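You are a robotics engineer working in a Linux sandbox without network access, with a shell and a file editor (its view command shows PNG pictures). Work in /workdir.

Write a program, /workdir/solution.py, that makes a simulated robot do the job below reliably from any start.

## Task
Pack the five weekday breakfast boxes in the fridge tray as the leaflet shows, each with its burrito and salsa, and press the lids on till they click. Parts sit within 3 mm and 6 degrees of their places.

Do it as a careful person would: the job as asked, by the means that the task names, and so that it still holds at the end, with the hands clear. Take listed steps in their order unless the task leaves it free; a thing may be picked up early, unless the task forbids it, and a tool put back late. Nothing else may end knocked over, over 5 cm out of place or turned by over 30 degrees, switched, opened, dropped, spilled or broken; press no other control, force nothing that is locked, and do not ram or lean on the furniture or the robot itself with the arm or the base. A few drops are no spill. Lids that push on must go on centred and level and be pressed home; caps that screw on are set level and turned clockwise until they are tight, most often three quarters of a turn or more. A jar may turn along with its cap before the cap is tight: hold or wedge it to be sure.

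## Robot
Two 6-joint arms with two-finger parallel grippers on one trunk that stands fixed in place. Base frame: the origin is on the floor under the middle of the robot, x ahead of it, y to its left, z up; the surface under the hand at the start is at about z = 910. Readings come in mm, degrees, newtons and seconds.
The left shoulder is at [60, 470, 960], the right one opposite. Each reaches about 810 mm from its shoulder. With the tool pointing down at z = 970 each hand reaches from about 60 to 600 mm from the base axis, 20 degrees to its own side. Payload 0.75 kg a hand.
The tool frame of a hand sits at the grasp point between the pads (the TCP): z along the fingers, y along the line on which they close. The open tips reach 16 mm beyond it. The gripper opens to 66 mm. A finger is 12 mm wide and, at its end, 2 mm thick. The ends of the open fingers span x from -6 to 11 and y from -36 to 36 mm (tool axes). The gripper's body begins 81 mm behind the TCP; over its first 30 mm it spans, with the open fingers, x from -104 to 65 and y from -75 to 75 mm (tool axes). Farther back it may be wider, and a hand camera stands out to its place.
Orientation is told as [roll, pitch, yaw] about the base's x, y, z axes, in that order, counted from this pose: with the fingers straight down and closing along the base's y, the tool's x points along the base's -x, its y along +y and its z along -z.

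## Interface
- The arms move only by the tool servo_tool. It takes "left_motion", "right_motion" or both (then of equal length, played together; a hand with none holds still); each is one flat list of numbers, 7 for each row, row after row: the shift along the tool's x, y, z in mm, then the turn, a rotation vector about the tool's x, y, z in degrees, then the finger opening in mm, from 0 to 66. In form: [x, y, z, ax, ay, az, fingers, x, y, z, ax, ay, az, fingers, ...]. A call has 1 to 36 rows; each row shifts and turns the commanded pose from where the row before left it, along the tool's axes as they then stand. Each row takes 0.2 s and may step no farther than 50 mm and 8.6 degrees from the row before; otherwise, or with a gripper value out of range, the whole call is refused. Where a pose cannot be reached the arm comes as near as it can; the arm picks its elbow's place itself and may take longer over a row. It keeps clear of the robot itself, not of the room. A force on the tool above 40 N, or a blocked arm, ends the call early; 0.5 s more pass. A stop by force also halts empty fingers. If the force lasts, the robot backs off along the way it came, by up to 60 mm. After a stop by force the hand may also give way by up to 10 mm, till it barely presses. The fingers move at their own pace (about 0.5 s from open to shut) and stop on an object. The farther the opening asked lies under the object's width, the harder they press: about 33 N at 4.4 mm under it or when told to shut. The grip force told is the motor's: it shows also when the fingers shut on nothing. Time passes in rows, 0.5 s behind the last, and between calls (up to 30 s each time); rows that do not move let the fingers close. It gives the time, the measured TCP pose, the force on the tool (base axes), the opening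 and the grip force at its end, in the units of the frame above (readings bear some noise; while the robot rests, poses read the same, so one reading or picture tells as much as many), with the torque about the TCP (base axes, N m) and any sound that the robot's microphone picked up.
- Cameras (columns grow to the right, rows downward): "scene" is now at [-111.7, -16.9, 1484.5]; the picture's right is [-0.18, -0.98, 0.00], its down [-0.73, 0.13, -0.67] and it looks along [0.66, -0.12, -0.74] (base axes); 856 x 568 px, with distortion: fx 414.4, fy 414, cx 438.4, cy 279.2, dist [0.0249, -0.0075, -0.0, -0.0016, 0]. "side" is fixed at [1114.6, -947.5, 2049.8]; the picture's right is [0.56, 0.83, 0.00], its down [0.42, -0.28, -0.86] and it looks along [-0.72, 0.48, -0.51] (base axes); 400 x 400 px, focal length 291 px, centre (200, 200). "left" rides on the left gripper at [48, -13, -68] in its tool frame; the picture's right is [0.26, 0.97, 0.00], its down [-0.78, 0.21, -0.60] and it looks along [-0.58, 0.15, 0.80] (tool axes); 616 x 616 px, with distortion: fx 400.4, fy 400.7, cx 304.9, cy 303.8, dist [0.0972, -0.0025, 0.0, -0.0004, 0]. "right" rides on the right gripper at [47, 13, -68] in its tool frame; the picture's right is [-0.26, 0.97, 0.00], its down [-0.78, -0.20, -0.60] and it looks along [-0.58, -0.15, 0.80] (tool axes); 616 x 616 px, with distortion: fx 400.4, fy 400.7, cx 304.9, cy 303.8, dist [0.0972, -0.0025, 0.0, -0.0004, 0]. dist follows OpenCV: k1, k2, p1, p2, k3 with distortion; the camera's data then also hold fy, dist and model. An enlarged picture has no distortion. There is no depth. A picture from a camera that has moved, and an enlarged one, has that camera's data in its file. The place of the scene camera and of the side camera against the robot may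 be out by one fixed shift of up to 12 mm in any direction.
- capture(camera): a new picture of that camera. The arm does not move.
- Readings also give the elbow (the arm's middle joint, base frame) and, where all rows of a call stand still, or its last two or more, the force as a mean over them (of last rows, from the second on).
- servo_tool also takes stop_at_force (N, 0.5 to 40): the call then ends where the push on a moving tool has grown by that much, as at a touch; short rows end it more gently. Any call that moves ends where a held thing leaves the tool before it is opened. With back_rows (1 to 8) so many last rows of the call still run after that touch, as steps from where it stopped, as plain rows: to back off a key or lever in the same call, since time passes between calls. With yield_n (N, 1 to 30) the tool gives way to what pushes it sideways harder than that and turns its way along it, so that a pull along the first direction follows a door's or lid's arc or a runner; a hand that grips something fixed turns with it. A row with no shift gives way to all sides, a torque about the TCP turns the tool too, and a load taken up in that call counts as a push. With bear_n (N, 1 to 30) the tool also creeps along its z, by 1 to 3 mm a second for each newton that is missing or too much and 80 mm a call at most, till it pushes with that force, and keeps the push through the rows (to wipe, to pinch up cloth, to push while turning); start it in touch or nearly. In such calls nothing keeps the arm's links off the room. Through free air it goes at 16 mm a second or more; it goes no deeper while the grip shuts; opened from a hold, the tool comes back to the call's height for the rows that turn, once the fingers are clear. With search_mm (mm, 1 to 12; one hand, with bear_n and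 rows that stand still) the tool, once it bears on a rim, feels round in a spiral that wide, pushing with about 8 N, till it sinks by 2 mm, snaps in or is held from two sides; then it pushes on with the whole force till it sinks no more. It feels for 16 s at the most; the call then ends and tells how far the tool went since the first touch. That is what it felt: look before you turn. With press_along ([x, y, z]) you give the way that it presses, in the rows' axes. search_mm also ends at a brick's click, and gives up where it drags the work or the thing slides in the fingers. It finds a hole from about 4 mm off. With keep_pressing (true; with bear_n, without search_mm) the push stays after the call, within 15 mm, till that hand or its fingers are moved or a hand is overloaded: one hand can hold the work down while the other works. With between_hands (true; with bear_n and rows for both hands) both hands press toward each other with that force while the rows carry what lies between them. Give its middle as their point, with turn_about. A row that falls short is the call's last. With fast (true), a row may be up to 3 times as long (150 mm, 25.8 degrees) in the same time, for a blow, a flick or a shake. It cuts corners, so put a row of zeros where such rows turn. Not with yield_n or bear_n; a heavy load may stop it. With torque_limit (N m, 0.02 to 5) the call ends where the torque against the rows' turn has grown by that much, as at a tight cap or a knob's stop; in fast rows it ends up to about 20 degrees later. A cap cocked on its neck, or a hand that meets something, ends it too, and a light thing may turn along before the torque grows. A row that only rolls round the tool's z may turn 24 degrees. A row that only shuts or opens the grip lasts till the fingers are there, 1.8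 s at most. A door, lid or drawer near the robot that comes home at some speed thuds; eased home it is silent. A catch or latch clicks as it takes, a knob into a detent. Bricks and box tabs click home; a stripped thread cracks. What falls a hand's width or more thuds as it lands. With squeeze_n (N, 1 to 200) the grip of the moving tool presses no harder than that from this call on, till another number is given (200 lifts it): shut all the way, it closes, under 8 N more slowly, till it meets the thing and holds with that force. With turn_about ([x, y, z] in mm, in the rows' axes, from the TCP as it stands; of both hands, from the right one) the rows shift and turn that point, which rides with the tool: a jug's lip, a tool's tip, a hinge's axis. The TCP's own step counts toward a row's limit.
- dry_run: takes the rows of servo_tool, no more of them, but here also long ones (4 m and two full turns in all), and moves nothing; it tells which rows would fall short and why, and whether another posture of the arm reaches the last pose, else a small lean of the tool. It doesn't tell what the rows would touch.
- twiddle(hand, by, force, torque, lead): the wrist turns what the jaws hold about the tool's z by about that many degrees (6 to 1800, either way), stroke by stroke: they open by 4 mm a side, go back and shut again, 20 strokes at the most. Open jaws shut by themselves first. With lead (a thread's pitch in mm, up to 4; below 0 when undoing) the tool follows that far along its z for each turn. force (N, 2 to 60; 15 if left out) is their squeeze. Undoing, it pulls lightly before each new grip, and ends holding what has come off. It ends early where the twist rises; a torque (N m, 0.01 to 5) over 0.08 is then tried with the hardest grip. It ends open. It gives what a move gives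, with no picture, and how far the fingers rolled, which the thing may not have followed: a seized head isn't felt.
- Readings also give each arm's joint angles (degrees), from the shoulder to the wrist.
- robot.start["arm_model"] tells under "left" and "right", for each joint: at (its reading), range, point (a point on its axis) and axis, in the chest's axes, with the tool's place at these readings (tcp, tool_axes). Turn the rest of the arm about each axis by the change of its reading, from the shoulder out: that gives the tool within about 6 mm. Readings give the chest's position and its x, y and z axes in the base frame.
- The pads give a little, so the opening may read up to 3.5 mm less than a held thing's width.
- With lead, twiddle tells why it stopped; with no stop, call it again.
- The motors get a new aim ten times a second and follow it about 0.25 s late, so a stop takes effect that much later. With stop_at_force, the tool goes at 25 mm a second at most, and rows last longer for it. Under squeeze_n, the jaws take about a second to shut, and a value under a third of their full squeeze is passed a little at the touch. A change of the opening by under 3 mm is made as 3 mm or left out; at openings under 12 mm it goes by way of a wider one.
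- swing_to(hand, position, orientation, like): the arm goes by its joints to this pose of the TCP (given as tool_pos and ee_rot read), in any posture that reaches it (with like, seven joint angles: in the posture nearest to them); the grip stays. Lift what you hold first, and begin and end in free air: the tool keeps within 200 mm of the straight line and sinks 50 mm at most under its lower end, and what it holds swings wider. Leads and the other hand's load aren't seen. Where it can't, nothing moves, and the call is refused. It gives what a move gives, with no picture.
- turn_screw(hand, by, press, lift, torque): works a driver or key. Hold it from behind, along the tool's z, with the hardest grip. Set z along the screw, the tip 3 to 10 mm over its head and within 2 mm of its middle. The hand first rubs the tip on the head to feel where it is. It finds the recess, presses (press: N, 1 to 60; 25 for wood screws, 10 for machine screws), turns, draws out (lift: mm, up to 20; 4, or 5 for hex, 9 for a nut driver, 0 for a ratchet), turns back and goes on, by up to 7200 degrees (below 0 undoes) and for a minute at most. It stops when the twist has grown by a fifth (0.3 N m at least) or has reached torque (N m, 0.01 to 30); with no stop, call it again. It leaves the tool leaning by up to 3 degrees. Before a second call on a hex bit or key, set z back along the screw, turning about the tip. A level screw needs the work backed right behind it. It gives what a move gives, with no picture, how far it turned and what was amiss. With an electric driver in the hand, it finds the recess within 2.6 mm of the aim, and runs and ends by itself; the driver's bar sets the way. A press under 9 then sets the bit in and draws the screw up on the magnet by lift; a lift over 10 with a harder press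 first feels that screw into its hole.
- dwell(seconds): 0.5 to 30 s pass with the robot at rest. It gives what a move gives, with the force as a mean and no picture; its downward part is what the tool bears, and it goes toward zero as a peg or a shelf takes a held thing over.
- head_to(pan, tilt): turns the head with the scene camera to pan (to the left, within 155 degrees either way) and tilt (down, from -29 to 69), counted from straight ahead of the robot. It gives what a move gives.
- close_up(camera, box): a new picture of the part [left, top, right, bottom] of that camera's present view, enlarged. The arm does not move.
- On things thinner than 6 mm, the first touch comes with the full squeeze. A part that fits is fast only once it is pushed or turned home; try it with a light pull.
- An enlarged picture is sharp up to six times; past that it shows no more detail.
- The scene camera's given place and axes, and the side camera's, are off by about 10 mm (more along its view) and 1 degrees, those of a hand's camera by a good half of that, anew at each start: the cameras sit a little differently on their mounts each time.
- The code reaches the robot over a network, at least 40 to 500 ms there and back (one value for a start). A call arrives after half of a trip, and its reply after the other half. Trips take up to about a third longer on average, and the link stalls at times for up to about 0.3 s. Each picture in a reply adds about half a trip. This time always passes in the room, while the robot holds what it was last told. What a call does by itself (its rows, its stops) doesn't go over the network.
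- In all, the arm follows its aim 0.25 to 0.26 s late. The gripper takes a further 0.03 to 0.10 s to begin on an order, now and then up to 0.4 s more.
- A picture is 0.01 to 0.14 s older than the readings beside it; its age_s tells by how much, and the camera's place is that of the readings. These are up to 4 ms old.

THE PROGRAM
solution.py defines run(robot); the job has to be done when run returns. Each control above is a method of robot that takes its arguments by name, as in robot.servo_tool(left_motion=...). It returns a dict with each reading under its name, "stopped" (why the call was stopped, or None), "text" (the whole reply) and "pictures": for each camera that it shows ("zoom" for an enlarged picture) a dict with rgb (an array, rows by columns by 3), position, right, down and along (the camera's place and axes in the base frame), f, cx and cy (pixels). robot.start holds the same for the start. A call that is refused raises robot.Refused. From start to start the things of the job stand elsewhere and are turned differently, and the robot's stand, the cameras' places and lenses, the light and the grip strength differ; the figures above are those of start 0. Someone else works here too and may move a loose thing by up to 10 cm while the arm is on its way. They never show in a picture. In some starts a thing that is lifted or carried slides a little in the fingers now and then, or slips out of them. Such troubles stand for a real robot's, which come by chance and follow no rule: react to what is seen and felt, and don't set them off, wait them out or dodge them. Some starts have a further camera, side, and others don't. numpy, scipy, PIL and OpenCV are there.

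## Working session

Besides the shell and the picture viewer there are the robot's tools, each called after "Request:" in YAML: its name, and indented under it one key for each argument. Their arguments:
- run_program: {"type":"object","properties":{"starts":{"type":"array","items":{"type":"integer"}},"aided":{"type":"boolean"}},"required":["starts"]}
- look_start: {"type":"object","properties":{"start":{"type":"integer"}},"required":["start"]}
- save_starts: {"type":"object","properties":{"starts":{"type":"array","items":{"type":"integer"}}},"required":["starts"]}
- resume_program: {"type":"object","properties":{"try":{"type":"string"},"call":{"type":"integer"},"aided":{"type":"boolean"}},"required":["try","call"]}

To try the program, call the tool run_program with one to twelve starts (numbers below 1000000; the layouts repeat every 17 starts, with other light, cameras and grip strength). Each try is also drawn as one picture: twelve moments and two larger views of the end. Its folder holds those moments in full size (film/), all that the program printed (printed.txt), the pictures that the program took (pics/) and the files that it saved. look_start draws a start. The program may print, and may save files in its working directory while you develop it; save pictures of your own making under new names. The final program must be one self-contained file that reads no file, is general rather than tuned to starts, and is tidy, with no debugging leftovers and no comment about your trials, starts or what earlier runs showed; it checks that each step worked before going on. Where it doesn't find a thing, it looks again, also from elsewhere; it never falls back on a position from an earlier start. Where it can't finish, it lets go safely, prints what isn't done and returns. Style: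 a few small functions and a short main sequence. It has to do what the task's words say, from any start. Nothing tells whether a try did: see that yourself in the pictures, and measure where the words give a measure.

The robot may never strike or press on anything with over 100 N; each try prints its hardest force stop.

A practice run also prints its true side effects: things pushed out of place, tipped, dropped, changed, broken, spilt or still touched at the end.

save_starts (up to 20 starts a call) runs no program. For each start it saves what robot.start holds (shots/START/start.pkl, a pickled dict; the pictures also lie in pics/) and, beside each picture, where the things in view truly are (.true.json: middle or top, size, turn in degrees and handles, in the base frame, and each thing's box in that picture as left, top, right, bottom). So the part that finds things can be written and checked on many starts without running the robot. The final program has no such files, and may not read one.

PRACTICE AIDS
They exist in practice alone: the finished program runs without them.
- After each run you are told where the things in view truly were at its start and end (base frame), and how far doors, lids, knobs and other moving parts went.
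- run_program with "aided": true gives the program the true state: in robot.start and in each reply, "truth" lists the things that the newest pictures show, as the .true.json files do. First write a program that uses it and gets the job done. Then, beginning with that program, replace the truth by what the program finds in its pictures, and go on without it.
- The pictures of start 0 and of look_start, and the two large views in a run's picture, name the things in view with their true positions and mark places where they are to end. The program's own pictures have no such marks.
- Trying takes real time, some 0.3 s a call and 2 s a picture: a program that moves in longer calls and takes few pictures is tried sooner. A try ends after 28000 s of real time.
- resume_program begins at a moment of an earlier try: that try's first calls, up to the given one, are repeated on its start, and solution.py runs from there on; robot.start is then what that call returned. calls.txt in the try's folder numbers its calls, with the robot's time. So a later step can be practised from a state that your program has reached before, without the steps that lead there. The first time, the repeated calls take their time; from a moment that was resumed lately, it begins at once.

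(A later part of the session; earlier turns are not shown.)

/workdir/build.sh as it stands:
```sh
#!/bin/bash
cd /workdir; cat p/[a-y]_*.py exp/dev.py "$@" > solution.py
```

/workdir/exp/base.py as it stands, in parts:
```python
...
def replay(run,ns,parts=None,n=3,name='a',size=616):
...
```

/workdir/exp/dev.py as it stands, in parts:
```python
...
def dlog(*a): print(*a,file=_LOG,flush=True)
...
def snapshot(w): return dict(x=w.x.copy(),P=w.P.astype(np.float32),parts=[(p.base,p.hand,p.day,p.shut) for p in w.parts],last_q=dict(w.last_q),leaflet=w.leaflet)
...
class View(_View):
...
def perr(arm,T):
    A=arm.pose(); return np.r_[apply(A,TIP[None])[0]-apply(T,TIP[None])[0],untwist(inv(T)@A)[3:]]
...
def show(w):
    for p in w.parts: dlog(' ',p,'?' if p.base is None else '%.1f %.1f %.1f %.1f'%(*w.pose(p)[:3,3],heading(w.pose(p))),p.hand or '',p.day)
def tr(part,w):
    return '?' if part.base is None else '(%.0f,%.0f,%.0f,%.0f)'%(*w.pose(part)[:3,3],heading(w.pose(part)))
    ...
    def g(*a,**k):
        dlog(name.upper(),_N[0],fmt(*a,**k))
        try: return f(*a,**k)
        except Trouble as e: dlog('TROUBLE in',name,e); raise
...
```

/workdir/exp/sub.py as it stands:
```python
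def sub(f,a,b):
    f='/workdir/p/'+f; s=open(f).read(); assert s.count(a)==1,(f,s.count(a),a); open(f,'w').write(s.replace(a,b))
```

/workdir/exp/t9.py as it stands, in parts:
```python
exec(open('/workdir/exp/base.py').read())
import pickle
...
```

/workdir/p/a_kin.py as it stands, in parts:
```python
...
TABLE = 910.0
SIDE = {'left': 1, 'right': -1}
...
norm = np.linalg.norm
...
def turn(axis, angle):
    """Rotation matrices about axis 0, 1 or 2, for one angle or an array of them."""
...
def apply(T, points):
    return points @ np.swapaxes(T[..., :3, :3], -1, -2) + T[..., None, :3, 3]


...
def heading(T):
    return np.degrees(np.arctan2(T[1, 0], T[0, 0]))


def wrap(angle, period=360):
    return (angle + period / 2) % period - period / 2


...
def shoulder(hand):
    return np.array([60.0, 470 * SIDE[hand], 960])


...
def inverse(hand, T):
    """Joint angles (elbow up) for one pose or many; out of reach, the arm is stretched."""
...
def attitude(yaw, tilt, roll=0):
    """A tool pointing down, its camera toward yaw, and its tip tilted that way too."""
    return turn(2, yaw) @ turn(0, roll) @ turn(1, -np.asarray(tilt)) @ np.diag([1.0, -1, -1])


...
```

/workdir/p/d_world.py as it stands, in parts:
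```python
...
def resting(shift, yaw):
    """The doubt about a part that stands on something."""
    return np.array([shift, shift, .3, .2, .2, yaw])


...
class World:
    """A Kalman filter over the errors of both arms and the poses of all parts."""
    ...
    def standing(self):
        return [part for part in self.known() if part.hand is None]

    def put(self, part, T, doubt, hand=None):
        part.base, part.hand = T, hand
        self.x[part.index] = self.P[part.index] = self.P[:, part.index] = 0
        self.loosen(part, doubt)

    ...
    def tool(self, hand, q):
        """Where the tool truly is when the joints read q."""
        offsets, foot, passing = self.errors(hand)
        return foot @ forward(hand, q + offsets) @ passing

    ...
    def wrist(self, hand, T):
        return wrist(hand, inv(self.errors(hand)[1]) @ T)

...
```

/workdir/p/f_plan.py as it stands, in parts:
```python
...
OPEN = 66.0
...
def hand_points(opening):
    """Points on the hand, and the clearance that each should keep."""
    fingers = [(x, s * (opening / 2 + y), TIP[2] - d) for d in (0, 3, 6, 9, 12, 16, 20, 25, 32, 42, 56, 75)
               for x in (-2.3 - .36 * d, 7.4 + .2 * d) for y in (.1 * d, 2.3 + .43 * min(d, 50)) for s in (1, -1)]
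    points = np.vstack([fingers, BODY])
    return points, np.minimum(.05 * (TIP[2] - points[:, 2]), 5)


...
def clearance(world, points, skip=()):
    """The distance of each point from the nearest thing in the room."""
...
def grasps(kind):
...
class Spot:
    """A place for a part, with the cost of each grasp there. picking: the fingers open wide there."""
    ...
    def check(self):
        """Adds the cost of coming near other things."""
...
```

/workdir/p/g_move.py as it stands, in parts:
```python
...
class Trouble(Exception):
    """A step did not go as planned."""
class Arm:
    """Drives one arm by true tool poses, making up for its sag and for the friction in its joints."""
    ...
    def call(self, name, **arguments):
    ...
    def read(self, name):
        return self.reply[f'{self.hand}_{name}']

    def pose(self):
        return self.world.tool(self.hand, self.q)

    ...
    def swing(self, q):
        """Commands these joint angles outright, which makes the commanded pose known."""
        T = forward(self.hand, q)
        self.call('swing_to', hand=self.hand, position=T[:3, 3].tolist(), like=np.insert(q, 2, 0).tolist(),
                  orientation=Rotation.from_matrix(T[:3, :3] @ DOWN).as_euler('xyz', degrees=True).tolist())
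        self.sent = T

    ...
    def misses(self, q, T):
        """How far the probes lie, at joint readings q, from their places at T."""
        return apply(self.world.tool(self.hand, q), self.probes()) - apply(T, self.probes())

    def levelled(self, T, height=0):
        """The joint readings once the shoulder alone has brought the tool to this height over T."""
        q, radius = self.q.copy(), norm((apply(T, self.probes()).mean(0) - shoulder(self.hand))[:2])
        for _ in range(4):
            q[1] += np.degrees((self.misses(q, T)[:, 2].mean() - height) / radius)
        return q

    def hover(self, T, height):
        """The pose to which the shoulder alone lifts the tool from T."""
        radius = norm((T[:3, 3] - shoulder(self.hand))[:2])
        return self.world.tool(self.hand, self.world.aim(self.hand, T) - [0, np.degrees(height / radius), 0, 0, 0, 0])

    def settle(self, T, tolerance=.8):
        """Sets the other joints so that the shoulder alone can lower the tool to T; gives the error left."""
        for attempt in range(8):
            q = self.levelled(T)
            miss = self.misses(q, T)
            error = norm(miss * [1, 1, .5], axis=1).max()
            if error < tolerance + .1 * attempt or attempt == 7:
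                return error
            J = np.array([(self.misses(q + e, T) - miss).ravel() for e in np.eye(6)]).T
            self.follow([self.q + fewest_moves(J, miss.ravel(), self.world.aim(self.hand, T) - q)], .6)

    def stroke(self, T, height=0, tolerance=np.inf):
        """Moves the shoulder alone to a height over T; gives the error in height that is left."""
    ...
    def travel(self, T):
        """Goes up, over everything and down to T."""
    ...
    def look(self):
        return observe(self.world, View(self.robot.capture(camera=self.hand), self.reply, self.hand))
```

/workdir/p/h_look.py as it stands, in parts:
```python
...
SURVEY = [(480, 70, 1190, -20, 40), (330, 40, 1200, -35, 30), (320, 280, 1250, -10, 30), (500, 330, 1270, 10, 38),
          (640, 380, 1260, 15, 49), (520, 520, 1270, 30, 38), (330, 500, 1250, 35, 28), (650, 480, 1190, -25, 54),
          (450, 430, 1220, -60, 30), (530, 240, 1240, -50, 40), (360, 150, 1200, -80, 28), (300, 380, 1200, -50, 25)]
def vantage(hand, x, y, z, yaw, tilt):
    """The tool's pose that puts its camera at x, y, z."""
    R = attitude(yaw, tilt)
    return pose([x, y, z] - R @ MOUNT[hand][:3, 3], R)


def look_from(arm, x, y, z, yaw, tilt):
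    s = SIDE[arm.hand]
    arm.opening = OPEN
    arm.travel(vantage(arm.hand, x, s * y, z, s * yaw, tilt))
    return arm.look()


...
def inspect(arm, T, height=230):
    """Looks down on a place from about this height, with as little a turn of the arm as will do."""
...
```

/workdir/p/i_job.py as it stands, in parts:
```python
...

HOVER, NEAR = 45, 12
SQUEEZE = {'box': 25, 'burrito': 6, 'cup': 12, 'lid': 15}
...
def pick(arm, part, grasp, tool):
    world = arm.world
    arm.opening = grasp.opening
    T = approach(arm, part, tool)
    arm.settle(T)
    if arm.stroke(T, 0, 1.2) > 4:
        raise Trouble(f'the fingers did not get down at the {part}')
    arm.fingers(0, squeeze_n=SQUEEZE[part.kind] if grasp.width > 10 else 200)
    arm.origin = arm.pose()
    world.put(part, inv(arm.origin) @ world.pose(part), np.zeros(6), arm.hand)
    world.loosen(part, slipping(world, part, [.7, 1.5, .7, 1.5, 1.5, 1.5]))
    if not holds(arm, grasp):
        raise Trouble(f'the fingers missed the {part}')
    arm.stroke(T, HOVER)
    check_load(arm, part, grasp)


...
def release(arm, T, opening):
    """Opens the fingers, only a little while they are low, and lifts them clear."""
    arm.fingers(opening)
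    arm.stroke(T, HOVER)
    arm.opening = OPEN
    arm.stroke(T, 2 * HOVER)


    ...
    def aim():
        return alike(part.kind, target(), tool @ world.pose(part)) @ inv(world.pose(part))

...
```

View /workdir/runs/020_start4/film.png

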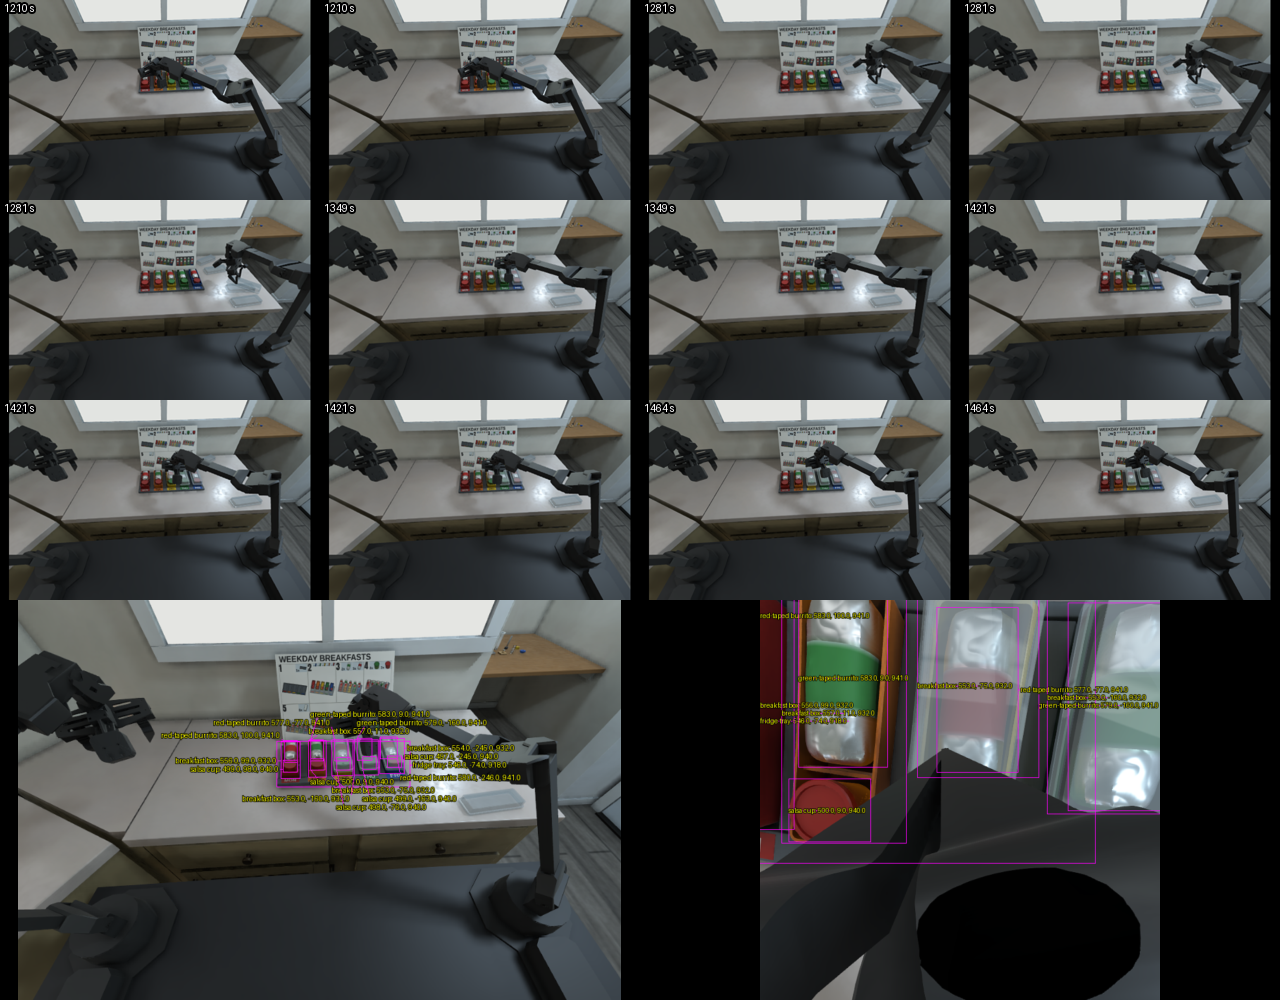

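```bash
cd /workdir && grep -v "^  [a-z]* [a-z]* [0-9]" runs/018_start4/log.txt | cut -c1-200 | tail -100; grep -n "def press" -A22 runs/018_start4/solution.py; grep -n "def touch(" -A22 runs/018_start4/solution.py
```

```text
ADVANCE 528 lid [4, 3, 2, 1, 0]
PICK 528 clear lid (545,-407,910,89) R0/28
  look 532 r t=1228 clid:0.91/77
  look 538 r t=1239 clid:1.00/38 held [ 0.2  2.2 -2.8  1.6 -0.7 -0.2] op 54.9
PLACE 538 clear lid [ 552.2 -251.5  940.5] 0
  look 541 r t=1254 bbox:0.79/73 clid:0.74/38 held [-0.1  0.1 -0.8  0.1  0.3  0.1] op 54.9
  look 547 r t=1264 bbox:0.69/64 clid:0.81/36 held [-0.2 -0.6  3.1 -0.4  0.3  0.3] op 57.4
  look 557 r t=1280 gtra:0.99/81 gbox:0.92/24 clid:1.00/20
INSPECT 557 [ 553.9 -252.6]
  look 559 r t=1284 gtra:0.98/51 gbox:0.96/24 clid:0.96/83
   result [ 2.6 -4.9  1.2 -0.1  0.3 -0.1]
PRESS 559 (555,-256,941,-1)
   ! 563 servo_tool None ['heard: snap']
  look 570 r t=1305 gtra:1.00/77
ADVANCE 570 lid [3, 2, 1, 0]
PICK 570 clear lid (649,-436,910,101) R45/46
  look 572 r t=1311 clid:1.00/68
  look 579 r t=1323 clid:0.93/44 held [-3.5 -0.4 -1.8 -0.3  0.1 -0.8] op 54.2
PLACE 579 clear lid [ 552.7 -165.9  939.9] -1
  look 581 r t=1329 gbox:0.63/59 clid:0.91/44 held [-0.7 -0.  -0.2  0.  -0.7 -0.1] op 54.2
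  look 587 r t=1338 clid:0.93/43 held [ 3.   0.5  2.8  0.1 -0.4 -0. ] op 57.0
  look 594 r t=1350 ybox:1.00/26 clid:0.99/73
   result [ 0.1 -0.8 -0.4  0.5 -0.3  0.4]
PRESS 594 (553,-167,939,180)
   ! 597 servo_tool None ['heard: snap']
  look 606 r t=1371 gtra:1.00/69 ybox:0.97/34
ADVANCE 606 lid [2, 1, 0]
PICK 606 clear lid (436,-527,910,87) R0/35
  look 608 r t=1378 clid:1.00/78
  look 614 r t=1390 clid:0.87/38 held [ 0.  -0.2 -3.5 -1.2 -0.  -0. ] op 54.6
PLACE 614 clear lid [553.  -81.5 940.4] -1
  look 616 r t=1396 ybox:0.97/77 clid:0.72/39 held [ 1.2  0.3 -2.5 -0.  -2.7 -0.5] op 54.6
  look 624 r t=1408 ybox:0.99/71 clid:0.66/38 held [ 0.1  0.7  1.9  0.4  0.1 -0.1] op 57.0
  look 635 r t=1427 gtra:0.99/76 obox:0.96/27 clid:0.91/96
   result [-0.8 -0.3  0.7 -0.2 -1.7  0.4]
PRESS 635 (552,-82,941,180)
   ! 640 servo_tool None ['heard: snap']
  look 647 r t=1448 gtra:1.00/74
DRAG 647 (784,-408,910,119)
  look 650 r t=1463 clid:0.96/27
INSPECT 653 [ 724.5 -415.1]
  look 655 r t=1476  +clear lid
1338:def press(arms, lid):
1339-    """Presses on a lid, harder and harder, until it clicks."""
1340-    options = touches(0)
1341-    arm, T = touch(arms, lid, options, [3 * norm(option.T[:2, 2]) + (option.T[2, 0] < 0) for option in options])
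1342-    q = arm.levelled(T, -2)
1343-    for force in (8, 14, 20, 26, 32):
1344-        arm.send([arm.command(q, np.sign(q - arm.q) * [0, 1, 0, 0, 0, 0], (0, 0, -force))] * 3)
1345-        lid.shut = 'click' in arm.reply['text']
1346-        if lid.shut:
1347-            break
1348-    arm.opening = OPEN
1349-    arm.stroke(T, 2 * HOVER)
1350-    arm.look()
1351-
1352-
1353-# ---------------------------------------------------------------- the job
1354-
1355-def recover(arms):
1356-    """Frees the hands after trouble, and looks for what has gone astray."""
1357-    for arm in arms.values():
1358-        part = arm.load()
1359-        if part and arm.read('opening') > 1:
1360-            arm.travel(arm.hover(arm.origin, HOVER))
1302:def touch(arms, lid, options, costs):
1303-    """Sets the shut fingertips on a lid in the cheapest of these ways; gives the arm and its tool's pose."""
1304-    world = arms['left'].world
1305-    spot = Spot(world, lid, world.pose(lid), options, False).check()
1306-    costs = spot.costs + costs
1307-    if np.isinf(costs.min()):
1308-        raise Trouble('no hand reaches a lid')
1309-    variant, index = np.unravel_index(costs.argmin(), costs.shape)
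1310-    arm, T = take_turn(arms, options[index].hand), spot.tools[variant, index]
1311-    arm.opening = 0
1312-    if lid.day is None:
1313-        T = approach(arm, lid, T)
1314-    else:
1315-        arm.travel(arm.hover(T, HOVER))
1316-    arm.settle(T, 1.5)
1317-    arm.stroke(T, 1, 2.5)
1318-    return arm, T
1319-
1320-
1321-def drag(arms, lid):
1322-    """Draws a lid that lies too far for a grasp toward the robot."""
1323-    world = arms['left'].world
1324-    start = world.pose(lid)
```

```bash
cd /workdir && cat > /tmp/a.py <<'E'
exec(open('exp/base.py').read())
replay('020_start4',[554,557,560,584,588,618],['lid','box'],3)
E
python3 /tmp/a.py
```

```text
554 clear lid None 1.00/13 [ 0.97  1.99  1.48  0.08  0.05 -0.17]
554 clear lid right 0.93/41 [-0.07  1.05  0.65 -0.1  -0.81 -0.07]
554 clear lid None 1.00/10 [-0.04 -0.62  0.46 -0.02 -0.06 -0.04]
557 blue box None 0.70/63 [-0.54 -0.1  -0.23 -0.01 -0.02 -0.08]
557 clear lid right 0.97/40 [ 0.92 -0.63 -0.67 -0.23  2.08  0.38]
560 blue box None 0.64/56 [ 0.1  -0.24  0.55  0.08 -0.1   0.01]
560 clear lid right 0.61/41 [ 2.65  1.01 -0.16  0.52 -1.15  0.28]
584 green box None 0.28/60 [-1.17  0.38 -0.12 -0.11  0.17 -0.04]
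584 clear lid None 0.67/12 [-0.89  0.99 -0.41 -0.29 -0.11 -1.3 ]
584 clear lid right 0.78/45 [-0.94  0.29 -1.27  0.86  0.75  0.14]
588 green box None 0.32/47 [-0.03  0.04  0.49  0.03 -0.07  0.03]
588 clear lid right 0.91/46 [ 1.14 -0.24  1.44 -0.79 -1.   -0.15]
618 yellow box None 0.65/71 [-0.22  0.45  0.03 -0.1   0.09  0.02]
618 clear lid right 0.89/44 [ 0.07 -0.06  0.12 -0.46  0.6  -0.15]
```

View /workdir/v/a.png

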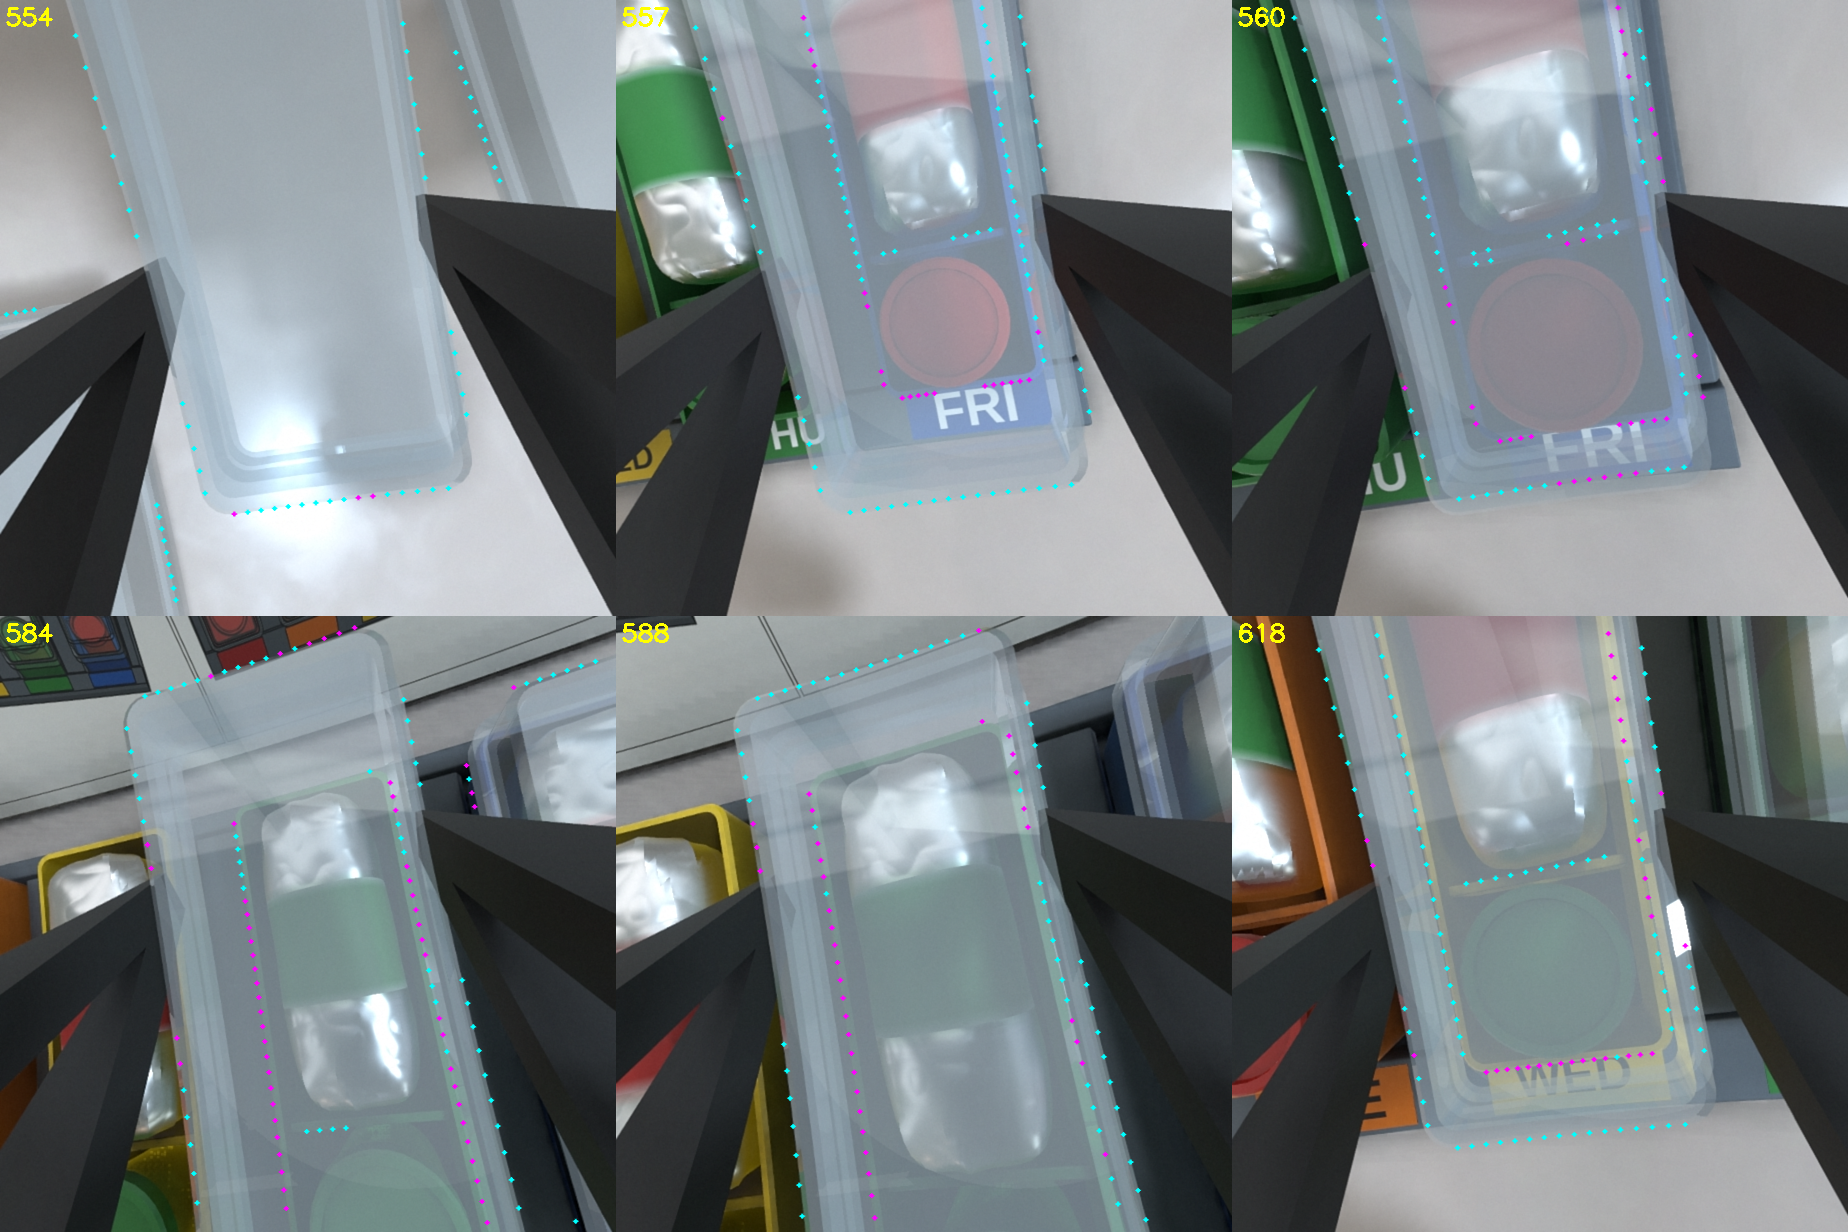

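```bash
cd /workdir && cat exp/job_sim.py | head -40; cat exp/plan_sim.py | head -30; cat exp/sub.py
```

```text
# whole job on a kinematic stand-in: checks planning and paths
src=open('/workdir/exp/plan_sim.py').read().split("if __name__")[0]; exec(src); exec(open('/workdir/exp/fake.py').read())
GIVE=GIVE*0; FRICTION=FRICTION*0
Arm.command=lambda s,q,sense=0,push=0:q
def sim(st,seed=0):
    rng=np.random.default_rng(seed+st); W=layout(st); R=Fake(st); out=[]; worst=[99,99]
    boxes=[p for p in W.known() if p.kind=='box']; src=layout((st+5+seed)%17 if (st+5+seed)%17!=11 else 0); ty=W.tray.base[1,3]
    for lid,b in zip([p for p in W.parts if p.kind=='lid'],[p for p in src.known() if p.kind=='box']):
        for k in range(100):
            T=pose([b.base[0,3],min(ty-240,-340)-rng.uniform(0,200),910],turn(2,-heading(b.base)))
            if all(distance(o.kind,apply(inv(W.pose(o)),apply(T,hull_points('lid')))).min()>8 for o in W.known()): break
        W.put(lid,T,resting(1,1))
    W.leaflet=leaflet_span(W); arms={h:Arm(R,W,h) for h in SIDE}; truth={}
    def look(s):
        for p,T in truth.items():
            if p.base is None: W.put(p,T,resting(1,1))
        return {p:1 for p in W.known()}
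    Arm.look=look; g=globals(); g['vagueness']=lambda a,p:0; g['holds']=lambda a,gr:True
    def fingers(s,o,**k):
        s.opening=o if o else s.want; s.send([None]*2)
    Arm.fingers=fingers
    def mypick(arm,part,grasp,T): arm.want=grasp.width; out.append(f'{part.kind[:3]}:{desc(grasp,0)}'); _pick(arm,part,grasp,T)
    def mydrag(arms,lid):
        T=W.pose(lid); w=np.array([450,-450,910])-T[:3,3]; truth[lid]=pose(w*min(1,120/norm(w)))@T; out.append('DRAG(%.0f,%.0f,%.0f)'%(*T[:2,3],heading(T))); _drag(arms,lid)
    def travel(s,T):
        n=len(R.trace); _travel(s,T); tr=np.array([t for h,t in R.trace[n:]]); pts=s.points() if s.load() else hand_points(s.opening)[0]
        c=clearance(W,apply(tr,pts)).min(1)[min(4,len(tr)-1):].min(); worst[0]=min(worst[0],c)
        if c<3: out.append('CLOSE%.0f'%c)
    def bear(s,f): s.clicks+=1
    g['pick']=mypick; g['drag']=mydrag; Arm.travel=travel; Arm.bear=bear; g['print']=lambda *a:out.append('['+' '.join(map(str,a))+']')
    for arm in arms.values(): arm.swing(inverse(arm.hand,vantage(arm.hand,380,SIDE[arm.hand]*440,1230,SIDE[arm.hand]*30,25)))
    for kind in LEAFLET:
        if not pack(arms,kind): out.append('NOT DONE '+kind); break
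    del g['print']; return out,R.t,worst
_pick,_drag,_travel=pick,drag,Arm.travel
for st in map(int,sys.argv[2:]):
    t=time.time(); out,T,worst=sim(st,int(sys.argv[1])); print(st,' '.join(out),'T=%.0f'%T,'clear %.0f'%worst[0],'cpu %.0f'%(time.time()-t),flush=True)
exec(open('/workdir/exp/base.py').read())
def layout(st,rng=None):
    th=[]
    for s in (st,st+17,st+34,st+51,st+68):
        for f in glob.glob(f'/workdir/shots/{s}/pics/*.true.json'):
            tj=json.load(open(f)); th+=tj if isinstance(tj,list) else tj['things']
    U=[]; W=World()
    for t in th:
        if all(norm(np.subtract(t['centre'],u['centre']))>38 for u in U): U.append(t)
    P=lambda t:pose([*t['centre'][:2],910],turn(2,t['yaw']+90))
    W.put(W.tray,P([t for t in U if 'tray' in t['name']][0]),resting(1,1))
    def fill(kind,hues,ts):
        for h,t in zip(hues,ts): W.put([p for p in W.parts if p.kind==kind and p.hue==h and p.base is None][0],t,resting(1,1))
    fill('box',['green','red','blue','orange','yellow'],[P(t) for t in sorted([t for t in U if 'box' in t['name']],key=lambda t:t['centre'][0])])
    b=[t for t in U if 'burr' in t['name']]; fill('burrito',[t['name'].split('-')[0] for t in b],[P(t) for t in b])
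    fill('cup',['red','green','red','red','green'],[P(t) for t in sorted([t for t in U if 'cup' in t['name']],key=lambda t:-t['centre'][1])])
    W.leaflet=leaflet_span(W); return W
def desc(g,T):
    t=np.degrees(np.arctan2(np.hypot(*g.T[:2,2]),-g.T[2,2]))*np.sign(g.T[2,0]+1e-9); tip=apply(g.T,TIP[None])[0]
    return f"{g.hand[0].upper()}{'p' if g.width<10 else ''}{tip[0]:.0f}/{t:.0f}"
def simulate(W,kinds):
    out=[]
    for kind in kinds:
        for _ in range(5):
            best=(np.inf,)
            for day in range(4,-1,-1):
                if any(p.kind==kind and p.day==day for p in W.parts): continue
                for p in W.known():
                    if p.kind==kind and p.hue==LEAFLET[kind][day] and p.day is None:
                        c=plan(W,p,goal_pose(W,kind,day))[0]
def sub(f,a,b):
    f='/workdir/p/'+f; s=open(f).read(); assert s.count(a)==1,(f,s.count(a),a); open(f,'w').write(s.replace(a,b))
```

```bash
cd /workdir && cat > exp/e9.py <<'E'
def rub(arm,lid,name,tilt,spin,opening,where,over,height,pull=35,force=3):
    """where: 'near'/'far' top edge along the radial; over: mm beyond it"""
    world=arm.world; L=world.pose(lid); c=L[:3,3]
    u=(c-shoulder(arm.hand))*[1,1,0]; u/=norm(u); az=np.degrees(np.arctan2(u[1],u[0]))
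    half=28.4/abs(u@L[:3,1]); p=c+u*((half if where=='far' else -half)+over); p[2]=TABLE+height
    R=attitude(az+(180 if tilt<0 else 0),tilt)@turn(2,spin)
    tips=np.array([(x,s*opening/2,16.2) for x in (-2.3,7.4) for s in (1,-1)])
    w=tips@R.T
    if spin: w=w[w[:,2]>w[:,2].mean()]
    low=w[w[:,2]<w[:,2].min()+.5].mean(0)
    T=pose(p-low,R)
    dlog('RUB',name,'reach',norm(world.wrist(arm.hand,T)),'q',world.aim(arm.hand,T),'clear',clearance(world,apply(T,hand_points(opening)[0]),[lid]).min())
    arm.opening=opening; arm.travel(arm.hover(T,HOVER)); arm.settle(T,1.5); arm.stroke(T,4); 
    A=arm.pose(); down=-A[2,:3]; back=-u@A[:3,:3]
    rows=[0,0,0,0,0,0,opening]*6
    arm.call('servo_tool',**{arm.hand+'_motion':rows},bear_n=force,press_along=down.tolist()); dlog('  borne',perr(arm,T),arm.read('ft_force'))
    arm.robot.capture(camera=arm.hand)
    rows=[*(back*pull/12),0,0,0,opening]*12+[0,0,0,0,0,0,opening]*2
    arm.call('servo_tool',**{arm.hand+'_motion':rows},bear_n=force,press_along=down.tolist()); dlog('  pulled',perr(arm,T),arm.read('ft_force'))
    arm.robot.capture(camera=arm.hand)
    arm.sent=None; arm.stroke(T,HOVER); arm.opening=OPEN; lid.base=None; inspect(arm,L,250)
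    if lid.base is None: inspect(arm,L,300)
    M=world.pose(lid); dlog('  MOVED',name,(M[:3,3]-c)@u,wrap(heading(M)-heading(L),180),tr(lid,world))

def run(robot):
    world=World(); arms={h:Arm(robot,world,h) for h in SIDE}
    try:
        for arm in arms.values():
            T=vantage(arm.hand,380,SIDE[arm.hand]*440,1230,SIDE[arm.hand]*30,25); arm.swing(inverse(arm.hand,T)); arm.look()
        arm=arms['right']
        for v in SURVEY[:8]: look_from(arm,*v)
        show(world)
        lids=sorted([p for p in world.standing() if p.kind=='lid'],key=lambda p:-world.pose(p)[0,3])
        for lid,x in zip(lids[1:3],(40,-45)):
            goal=world.pose(world.tray)@pose([x,-100,15],turn(2,90))
            opts=[g for g in grasps('lid') if g.hand=='right']
            a=Spot(world,lid,world.pose(lid),opts,True).check(); b=Spot(world,lid,goal,opts,False)
            i=(a.costs.min(0)+b.costs.min(0)+[g.cost for g in opts]).argmin()
            if np.isinf(b.costs[:,i].min()):
                goal=world.pose(world.tray)@pose([0,-86*(1+(x>0)),15]); b=Spot(world,lid,goal,opts,False); i=(a.costs.min(0)+b.costs.min(0)+[g.cost for g in opts]).argmin()
            pick(arm,lid,opts[i],a.tool(i)); T=b.tool(i); arm.travel(arm.hover(T,HOVER)); arm.stroke(T,1); world.put(lid,goal,resting(2,2)); lid.day=0; release(arm,T,64)
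        lid=lids[0]; inspect(arm,world.pose(lid),250)
        with open('snaps.pkl','ab') as f: _pk.dump((_N[0],dict(world=snapshot(world),arms={h:dict(sent=a.sent,opening=a.opening,trim=a.trim.copy(),origin=a.origin) for h,a in arms.items()})),f)
        dlog('SNAP',_N[0])
        for args in [('pad',58,90,24,'near',14,28,12),('hook55',54,0,0,'far',10,26,30),('hook-55',-55,0,0,'far',10,25,30),('flat',40,0,0,'far',-8,28,30),('open',40,0,40,'far',-18,28,20)]:
            try: rub(arm,lid,*args)
            except Trouble as e: dlog('TROUBLE',e)
    except Trouble as e: print('stop',e)
    finally:
        show(world); print(round(_tm.time()-_T0))
E
./build.sh exp/e9.py
```

```text
(no output)
```

Request:
run_program:
  starts: [4]
  aided: true

```text
start 4: the program ran to its end; ended at 103 s after 34 calls; force stops 0; side effects: none; picture: runs/021_start4/film.png
truly, at the start (base frame, mm): fridge tray middle [546.0, -74.0, 918.0], turned -90.0 degrees; breakfast box middle [423.0, 277.0, 926.0], turned 176.0 degrees; red-taped burrito middle [352.0, 153.0, 931.0], turned -88.0 degrees; salsa cup middle [321.0, -211.0, 930.0], turned -90.0 degrees; breakfast box middle [641.0, 298.0, 926.0], turned 176.0 degrees; green-taped burrito middle [339.0, -153.0, 931.0], turned -90.0 degrees; salsa cup middle [402.0, -214.0, 930.0], turned -90.0 degrees; breakfast box middle [783.0, 203.0, 926.0], turned 82.0 degrees; red-taped burrito middle [349.0, -6.0, 931.0], turned -87.0 degrees; salsa cup middle [401.0, -279.0, 930.0], turned -157.0 degrees; breakfast box middle [329.0, 309.0, 926.0], turned 174.0 degrees; green-taped burrito middle [349.0, 64.0, 931.0], turned -98.0 degrees; salsa cup middle [323.0, -319.0, 930.0], turned -121.0 degrees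; breakfast box middle [524.0, 285.0, 926.0], turned -5.0 degrees; red-taped burrito middle [372.0, -75.0, 931.0], turned -90.0 degrees; salsa cup middle [403.0, -354.0, 930.0], turned -78.0 degrees
truly, at the end (base frame, mm): fridge tray middle [546.0, -74.0, 918.0], turned -90.0 degrees; breakfast box middle [423.0, 277.0, 926.0], turned 176.0 degrees; red-taped burrito middle [352.0, 153.0, 931.0], turned -88.0 degrees; salsa cup middle [321.0, -211.0, 930.0], turned -90.0 degrees; breakfast box middle [641.0, 298.0, 926.0], turned 176.0 degrees; green-taped burrito middle [339.0, -153.0, 931.0], turned -90.0 degrees; salsa cup middle [402.0, -214.0, 930.0], turned -90.0 degrees; breakfast box middle [783.0, 203.0, 926.0], turned 82.0 degrees; red-taped burrito middle [349.0, -6.0, 931.0], turned -87.0 degrees; salsa cup middle [401.0, -279.0, 930.0], turned -157.0 degrees; breakfast box middle [329.0, 309.0, 926.0], turned 174.0 degrees; green-taped burrito middle [349.0, 64.0, 931.0], turned -98.0 degrees; salsa cup middle [323.0, -319.0, 930.0], turned -121.0 degrees; breakfast box middle [524.0, 285.0, 926.0], turned -5.0 degrees; red-taped burrito middle [372.0, -75.0, 931.0], turned -90.0 degrees; salsa cup middle [403.0, -354.0, 930.0], turned -78.0 degrees
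stop the fingers did not get down at the clear lid
149
```

```bash
cd /workdir && grep -v "^  [a-z]* [a-z]* ?" runs/021_start4/log.txt | cut -c1-200 | tail -50
```

```text
  look 2 l t=3 
  look 4 r t=12  +red cup +red cup +green cup +clear lid +clear lid +clear lid
  look 6 r t=21  +grey tray +red burrito +green burrito +red burrito +green burrito
  look 8 r t=29 gtra:1.00/59 rbur:0.98/64 gbur:1.00/66 rbur:0.95/37 +red burrito
  look 10 r t=34 gtra:1.00/138 rbur:1.00/38 rbur:1.00/66 gbur:1.00/66 rcup:1.00/48 rcup:1.00/48 gcup:1.00/38 +green cup +red cup
  look 12 r t=40 gtra:1.00/195 rbur:0.98/66 gbur:0.95/60 rcup:1.00/48 rcup:0.89/35 gcup:0.88/48 gcup:1.00/48 rcup:1.00/48 clid:1.00/75 +clear lid
  look 14 r t=45 gtra:0.79/72 clid:0.99/68 clid:1.00/60 +clear lid
  look 16 r t=50 gtra:1.00/52 rcup:1.00/48 clid:1.00/66 clid:1.00/50 clid:1.00/96 clid:0.94/71 clid:1.00/96
  look 18 r t=54 rcup:1.00/23 rcup:1.00/23 gcup:1.00/48 clid:1.00/82 clid:1.00/90 clid:0.61/72
  look 22 r t=72 clid:1.00/32 clid:1.00/96 clid:1.00/86
  grey tray 550.5 -88.2 910.2 -1.4  None
  red burrito 355.0 -15.5 910.0 1.1  None
  green burrito 356.7 55.0 910.0 -9.5  None
  red burrito 376.4 -85.6 909.8 -2.0  None
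  green burrito 341.4 -162.7 910.1 -1.7  None
  red burrito 361.3 143.5 910.0 1.7  None
  red cup 400.1 -365.1 910.0 -0.5  None
  red cup 321.6 -220.5 909.9 0.0  None
  green cup 321.2 -328.1 910.0 0.1  None
  green cup 400.0 -290.1 910.0 -0.0  None
  red cup 402.6 -224.6 910.1 0.2  None
  clear lid 434.4 -532.3 909.8 86.4  None
  clear lid 324.1 -510.3 910.2 94.8  None
  clear lid 545.0 -415.5 910.0 88.2  None
  clear lid 648.8 -445.8 909.8 99.7  None
  clear lid 784.4 -419.6 910.1 118.3  None
PICK 22 clear lid (649,-446,910,100) R45/41
  look 25 r t=88 clid:1.00/72
   settle 31 0.6 n 6 d=600
   stroke 34 0 8.0 n 3 [ 5.5  0.5  0.   5.5  0.2 -0.4] F [1.8, 0.5, 1.6]
TROUBLE in pick the fingers did not get down at the clear lid
  grey tray 550.7 -88.3 910.2 -1.4  None
  red burrito 355.3 -15.5 910.0 1.1  None
  green burrito 357.0 55.0 910.0 -9.5  None
  red burrito 376.7 -85.6 909.8 -2.0  None
  green burrito 341.6 -162.7 910.1 -1.7  None
  red burrito 361.6 143.5 910.0 1.7  None
  red cup 400.3 -365.1 910.0 -0.5  None
  red cup 321.8 -220.5 909.9 0.1  None
  green cup 321.4 -328.1 910.0 0.1  None
  green cup 400.2 -290.2 910.0 -0.0  None
  red cup 402.8 -224.6 910.1 0.2  None
  clear lid 434.6 -532.3 909.8 86.4  None
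  clear lid 324.3 -510.3 910.2 94.8  None
  clear lid 545.1 -415.5 910.0 88.2  None
  clear lid 651.0 -446.0 910.0 99.8  None
  clear lid 784.5 -419.7 910.1 118.3  None
```

```bash
cd /workdir && cat runs/021_start4/calls.txt | tail -14; ls runs/021_start4/film runs/021_start4/pics | tail -8; cat > /tmp/a.py <<'E'
exec(open('exp/base.py').read())
replay('021_start4',[22,25],['lid'],2)
E
python3 /tmp/a.py; python3 -c "
import cv2
a=cv2.imread('/workdir/runs/021_start4/film.png'); b=cv2.imread('/workdir/v/a.png')
import numpy as np
a=a[600:]; b=cv2.resize(b,(1280,640)); cv2.imwrite('/workdir/v/a.png',np.vstack([b,a]))"
```

```text
21 72.5 s servo_tool
22 72.7 s capture
23 80.7 s servo_tool
24 87.5 s servo_tool
25 87.7 s capture
26 89.9 s servo_tool
27 91.3 s servo_tool
28 92.8 s servo_tool
29 94.5 s servo_tool
30 96.0 s servo_tool
31 97.5 s servo_tool
32 100.0 s servo_tool
33 101.4 s servo_tool
34 103.1 s servo_tool
022_right.json
022_right.png
025_right.json
025_right.png
032_right.json
032_right.png
037_right.json
037_right.png
22 clear lid None 1.00/32 [-0.21  2.11  0.4   0.3   0.11 -0.14]
22 clear lid None 1.00/96 [-0.88  1.55 -1.3   0.26  0.12 -0.01]
22 clear lid None 1.00/86 [-0.87  1.28 -0.97  0.19  0.14 -0.03]
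25 clear lid None 1.00/72 [-0.53 -2.24  1.05 -0.06  0.11  0.17]
25 clear lid None 0.93/14 [ 0.32 -1.75  2.4  -0.16  0.75  0.38]
```

View /workdir/v/a.png

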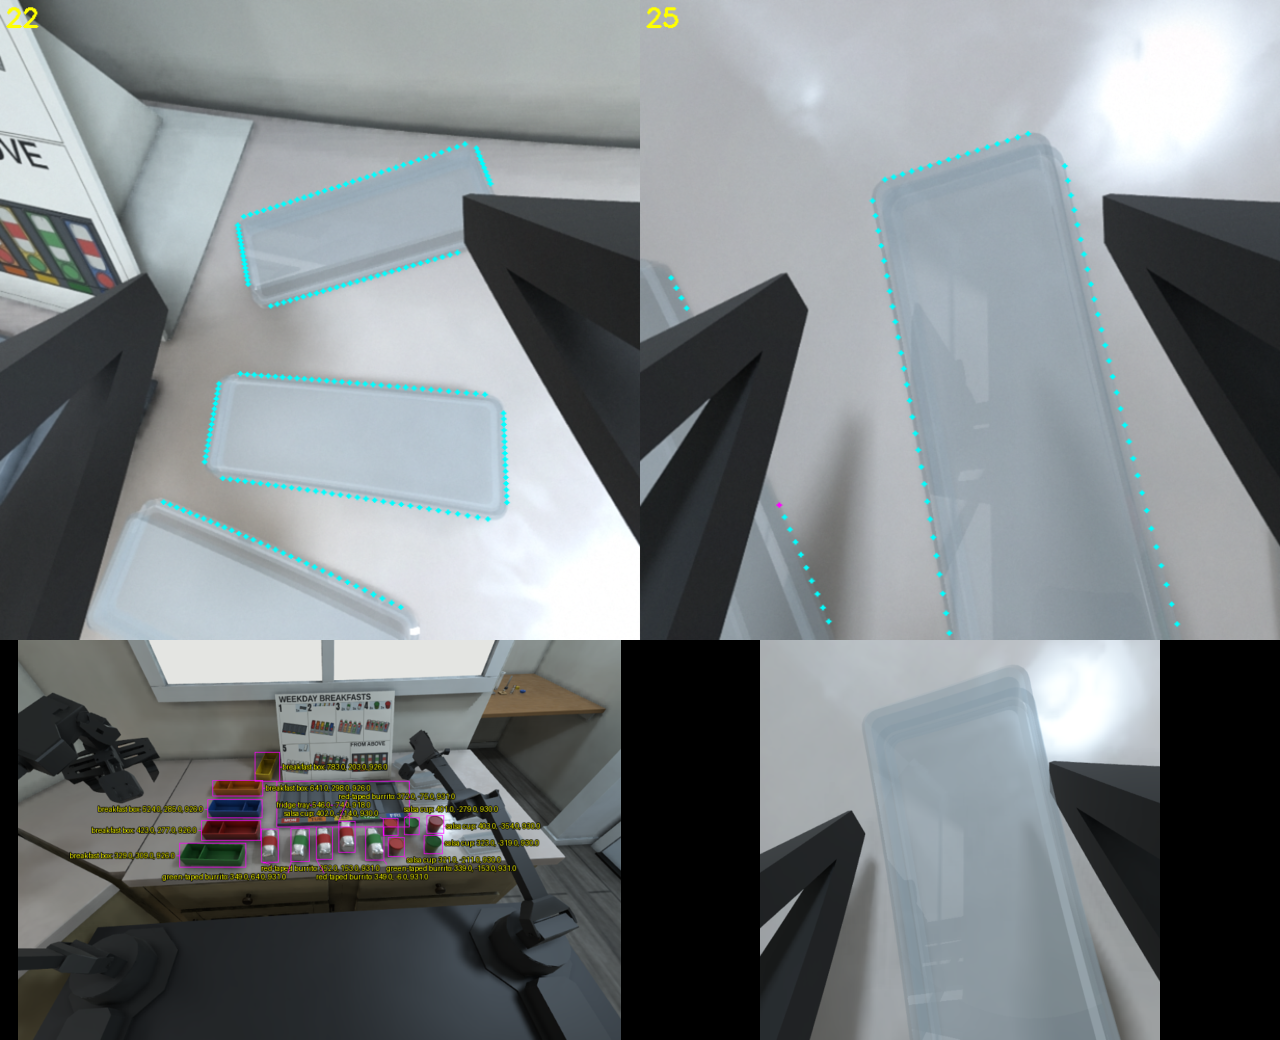

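```bash
cd /workdir && cat > /tmp/e.py <<'E'
exec(open('/workdir/exp/sub.py').read())
sub('g_move.py','''    def settle(self, T, tolerance=.8):
        """Sets the other joints so that the shoulder alone can lower the tool to T; gives the error left."""
        for attempt in range(8):
            q = self.levelled(T)
            miss = self.misses(q, T)
            error = norm(miss * [1, 1, .5], axis=1).max()
            if error < tolerance + .1 * attempt or attempt == 7:
                return error
''','''    def astray(self, T):
        """By how much the shoulder alone would miss T."""
        return norm(self.misses(self.levelled(T), T) * [1, 1, .5], axis=1).max()

    def settle(self, T, tolerance=.8):
        """Sets the other joints so that the shoulder alone can lower the tool to T; gives the error left."""
        for attempt in range(8):
            if self.astray(T) < tolerance + .1 * attempt or attempt == 7:
                return self.astray(T)
            q = self.levelled(T)
            miss = self.misses(q, T)
''')
sub('i_job.py','''    arm.settle(T)
    if arm.stroke(T, 0, 1.2) > 4:
        raise Trouble(f'the fingers did not get down at the {part}')
''','''    arm.settle(T, 1.5)
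    for attempt in range(3):
        arm.stroke(T, CLEAR)
        arm.settle(T, 1)
        if arm.stroke(T, 0, 1.2) < 4 and arm.astray(T) < 3:
            break
    else:
        raise Trouble(f'the fingers did not get down at the {part}')
''')
sub('i_job.py','HOVER, NEAR = 45, 12','HOVER, CLEAR, NEAR = 45, 21, 12')
E
python3 /tmp/e.py; cat >> exp/dev.py <<'E'
_send2=Arm.send
def _dsend2(self,c,**k):
    q0=self.q.copy()
    try: return _send2(self,c,**k)
    finally:
        with open('moves.pkl','ab') as f: _pk.dump(dict(n=_N[0],hand=self.hand,q0=q0,c=c,q=self.q.copy(),F=self.read('ft_force'),trim=self.trim.copy()),f)
Arm.send=_dsend2
E
./build.sh exp/e9.py
```

```text
(no output)
```

Request:
run_program:
  starts: [4]
  aided: true

```text
start 4: the program ran to its end; ended at 118 s after 42 calls; force stops 0; side effects: none; picture: runs/022_start4/film.png
truly, at the start (base frame, mm): fridge tray middle [546.0, -74.0, 918.0], turned -90.0 degrees; breakfast box middle [423.0, 277.0, 926.0], turned 176.0 degrees; red-taped burrito middle [352.0, 153.0, 931.0], turned -88.0 degrees; salsa cup middle [321.0, -211.0, 930.0], turned -90.0 degrees; breakfast box middle [641.0, 298.0, 926.0], turned 176.0 degrees; green-taped burrito middle [339.0, -153.0, 931.0], turned -90.0 degrees; salsa cup middle [402.0, -214.0, 930.0], turned -90.0 degrees; breakfast box middle [783.0, 203.0, 926.0], turned 82.0 degrees; red-taped burrito middle [349.0, -6.0, 931.0], turned -87.0 degrees; salsa cup middle [401.0, -279.0, 930.0], turned -157.0 degrees; breakfast box middle [329.0, 309.0, 926.0], turned 174.0 degrees; green-taped burrito middle [349.0, 64.0, 931.0], turned -98.0 degrees; salsa cup middle [323.0, -319.0, 930.0], turned -121.0 degrees; breakfast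 box middle [524.0, 285.0, 926.0], turned -5.0 degrees; red-taped burrito middle [372.0, -75.0, 931.0], turned -90.0 degrees; salsa cup middle [403.0, -354.0, 930.0], turned -78.0 degrees
truly, at the end (base frame, mm): fridge tray middle [546.0, -74.0, 918.0], turned -90.0 degrees; breakfast box middle [423.0, 277.0, 926.0], turned 176.0 degrees; red-taped burrito middle [352.0, 153.0, 931.0], turned -88.0 degrees; salsa cup middle [321.0, -211.0, 930.0], turned -90.0 degrees; breakfast box middle [641.0, 298.0, 926.0], turned 176.0 degrees; green-taped burrito middle [339.0, -153.0, 931.0], turned -90.0 degrees; salsa cup middle [402.0, -214.0, 930.0], turned -90.0 degrees; breakfast box middle [783.0, 203.0, 926.0], turned 82.0 degrees; red-taped burrito middle [349.0, -6.0, 931.0], turned -87.0 degrees; salsa cup middle [401.0, -279.0, 930.0], turned -157.0 degrees; breakfast box middle [329.0, 309.0, 926.0], turned 174.0 degrees; green-taped burrito middle [349.0, 64.0, 931.0], turned -98.0 degrees; salsa cup middle [323.0, -319.0, 930.0], turned -121.0 degrees; breakfast box middle [524.0, 285.0, 926.0], turned -5.0 degrees; red-taped burrito middle [372.0, -75.0, 931.0], turned -90.0 degrees; salsa cup middle [403.0, -354.0, 930.0], turned -78.0 degrees
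stop the fingers did not get down at the clear lid
155
```

```bash
cd /workdir && grep -v "^  [a-z]* [a-z]* [0-9?]" runs/022_start4/log.txt | cut -c1-200 | tail -n +10
```

```text
  look 22 r t=73 clid:1.00/32 clid:1.00/96 clid:1.00/86
PICK 22 clear lid (649,-445,910,100) R45/41
  look 25 r t=88 clid:0.99/71
TROUBLE in pick the fingers did not get down at the clear lid
```

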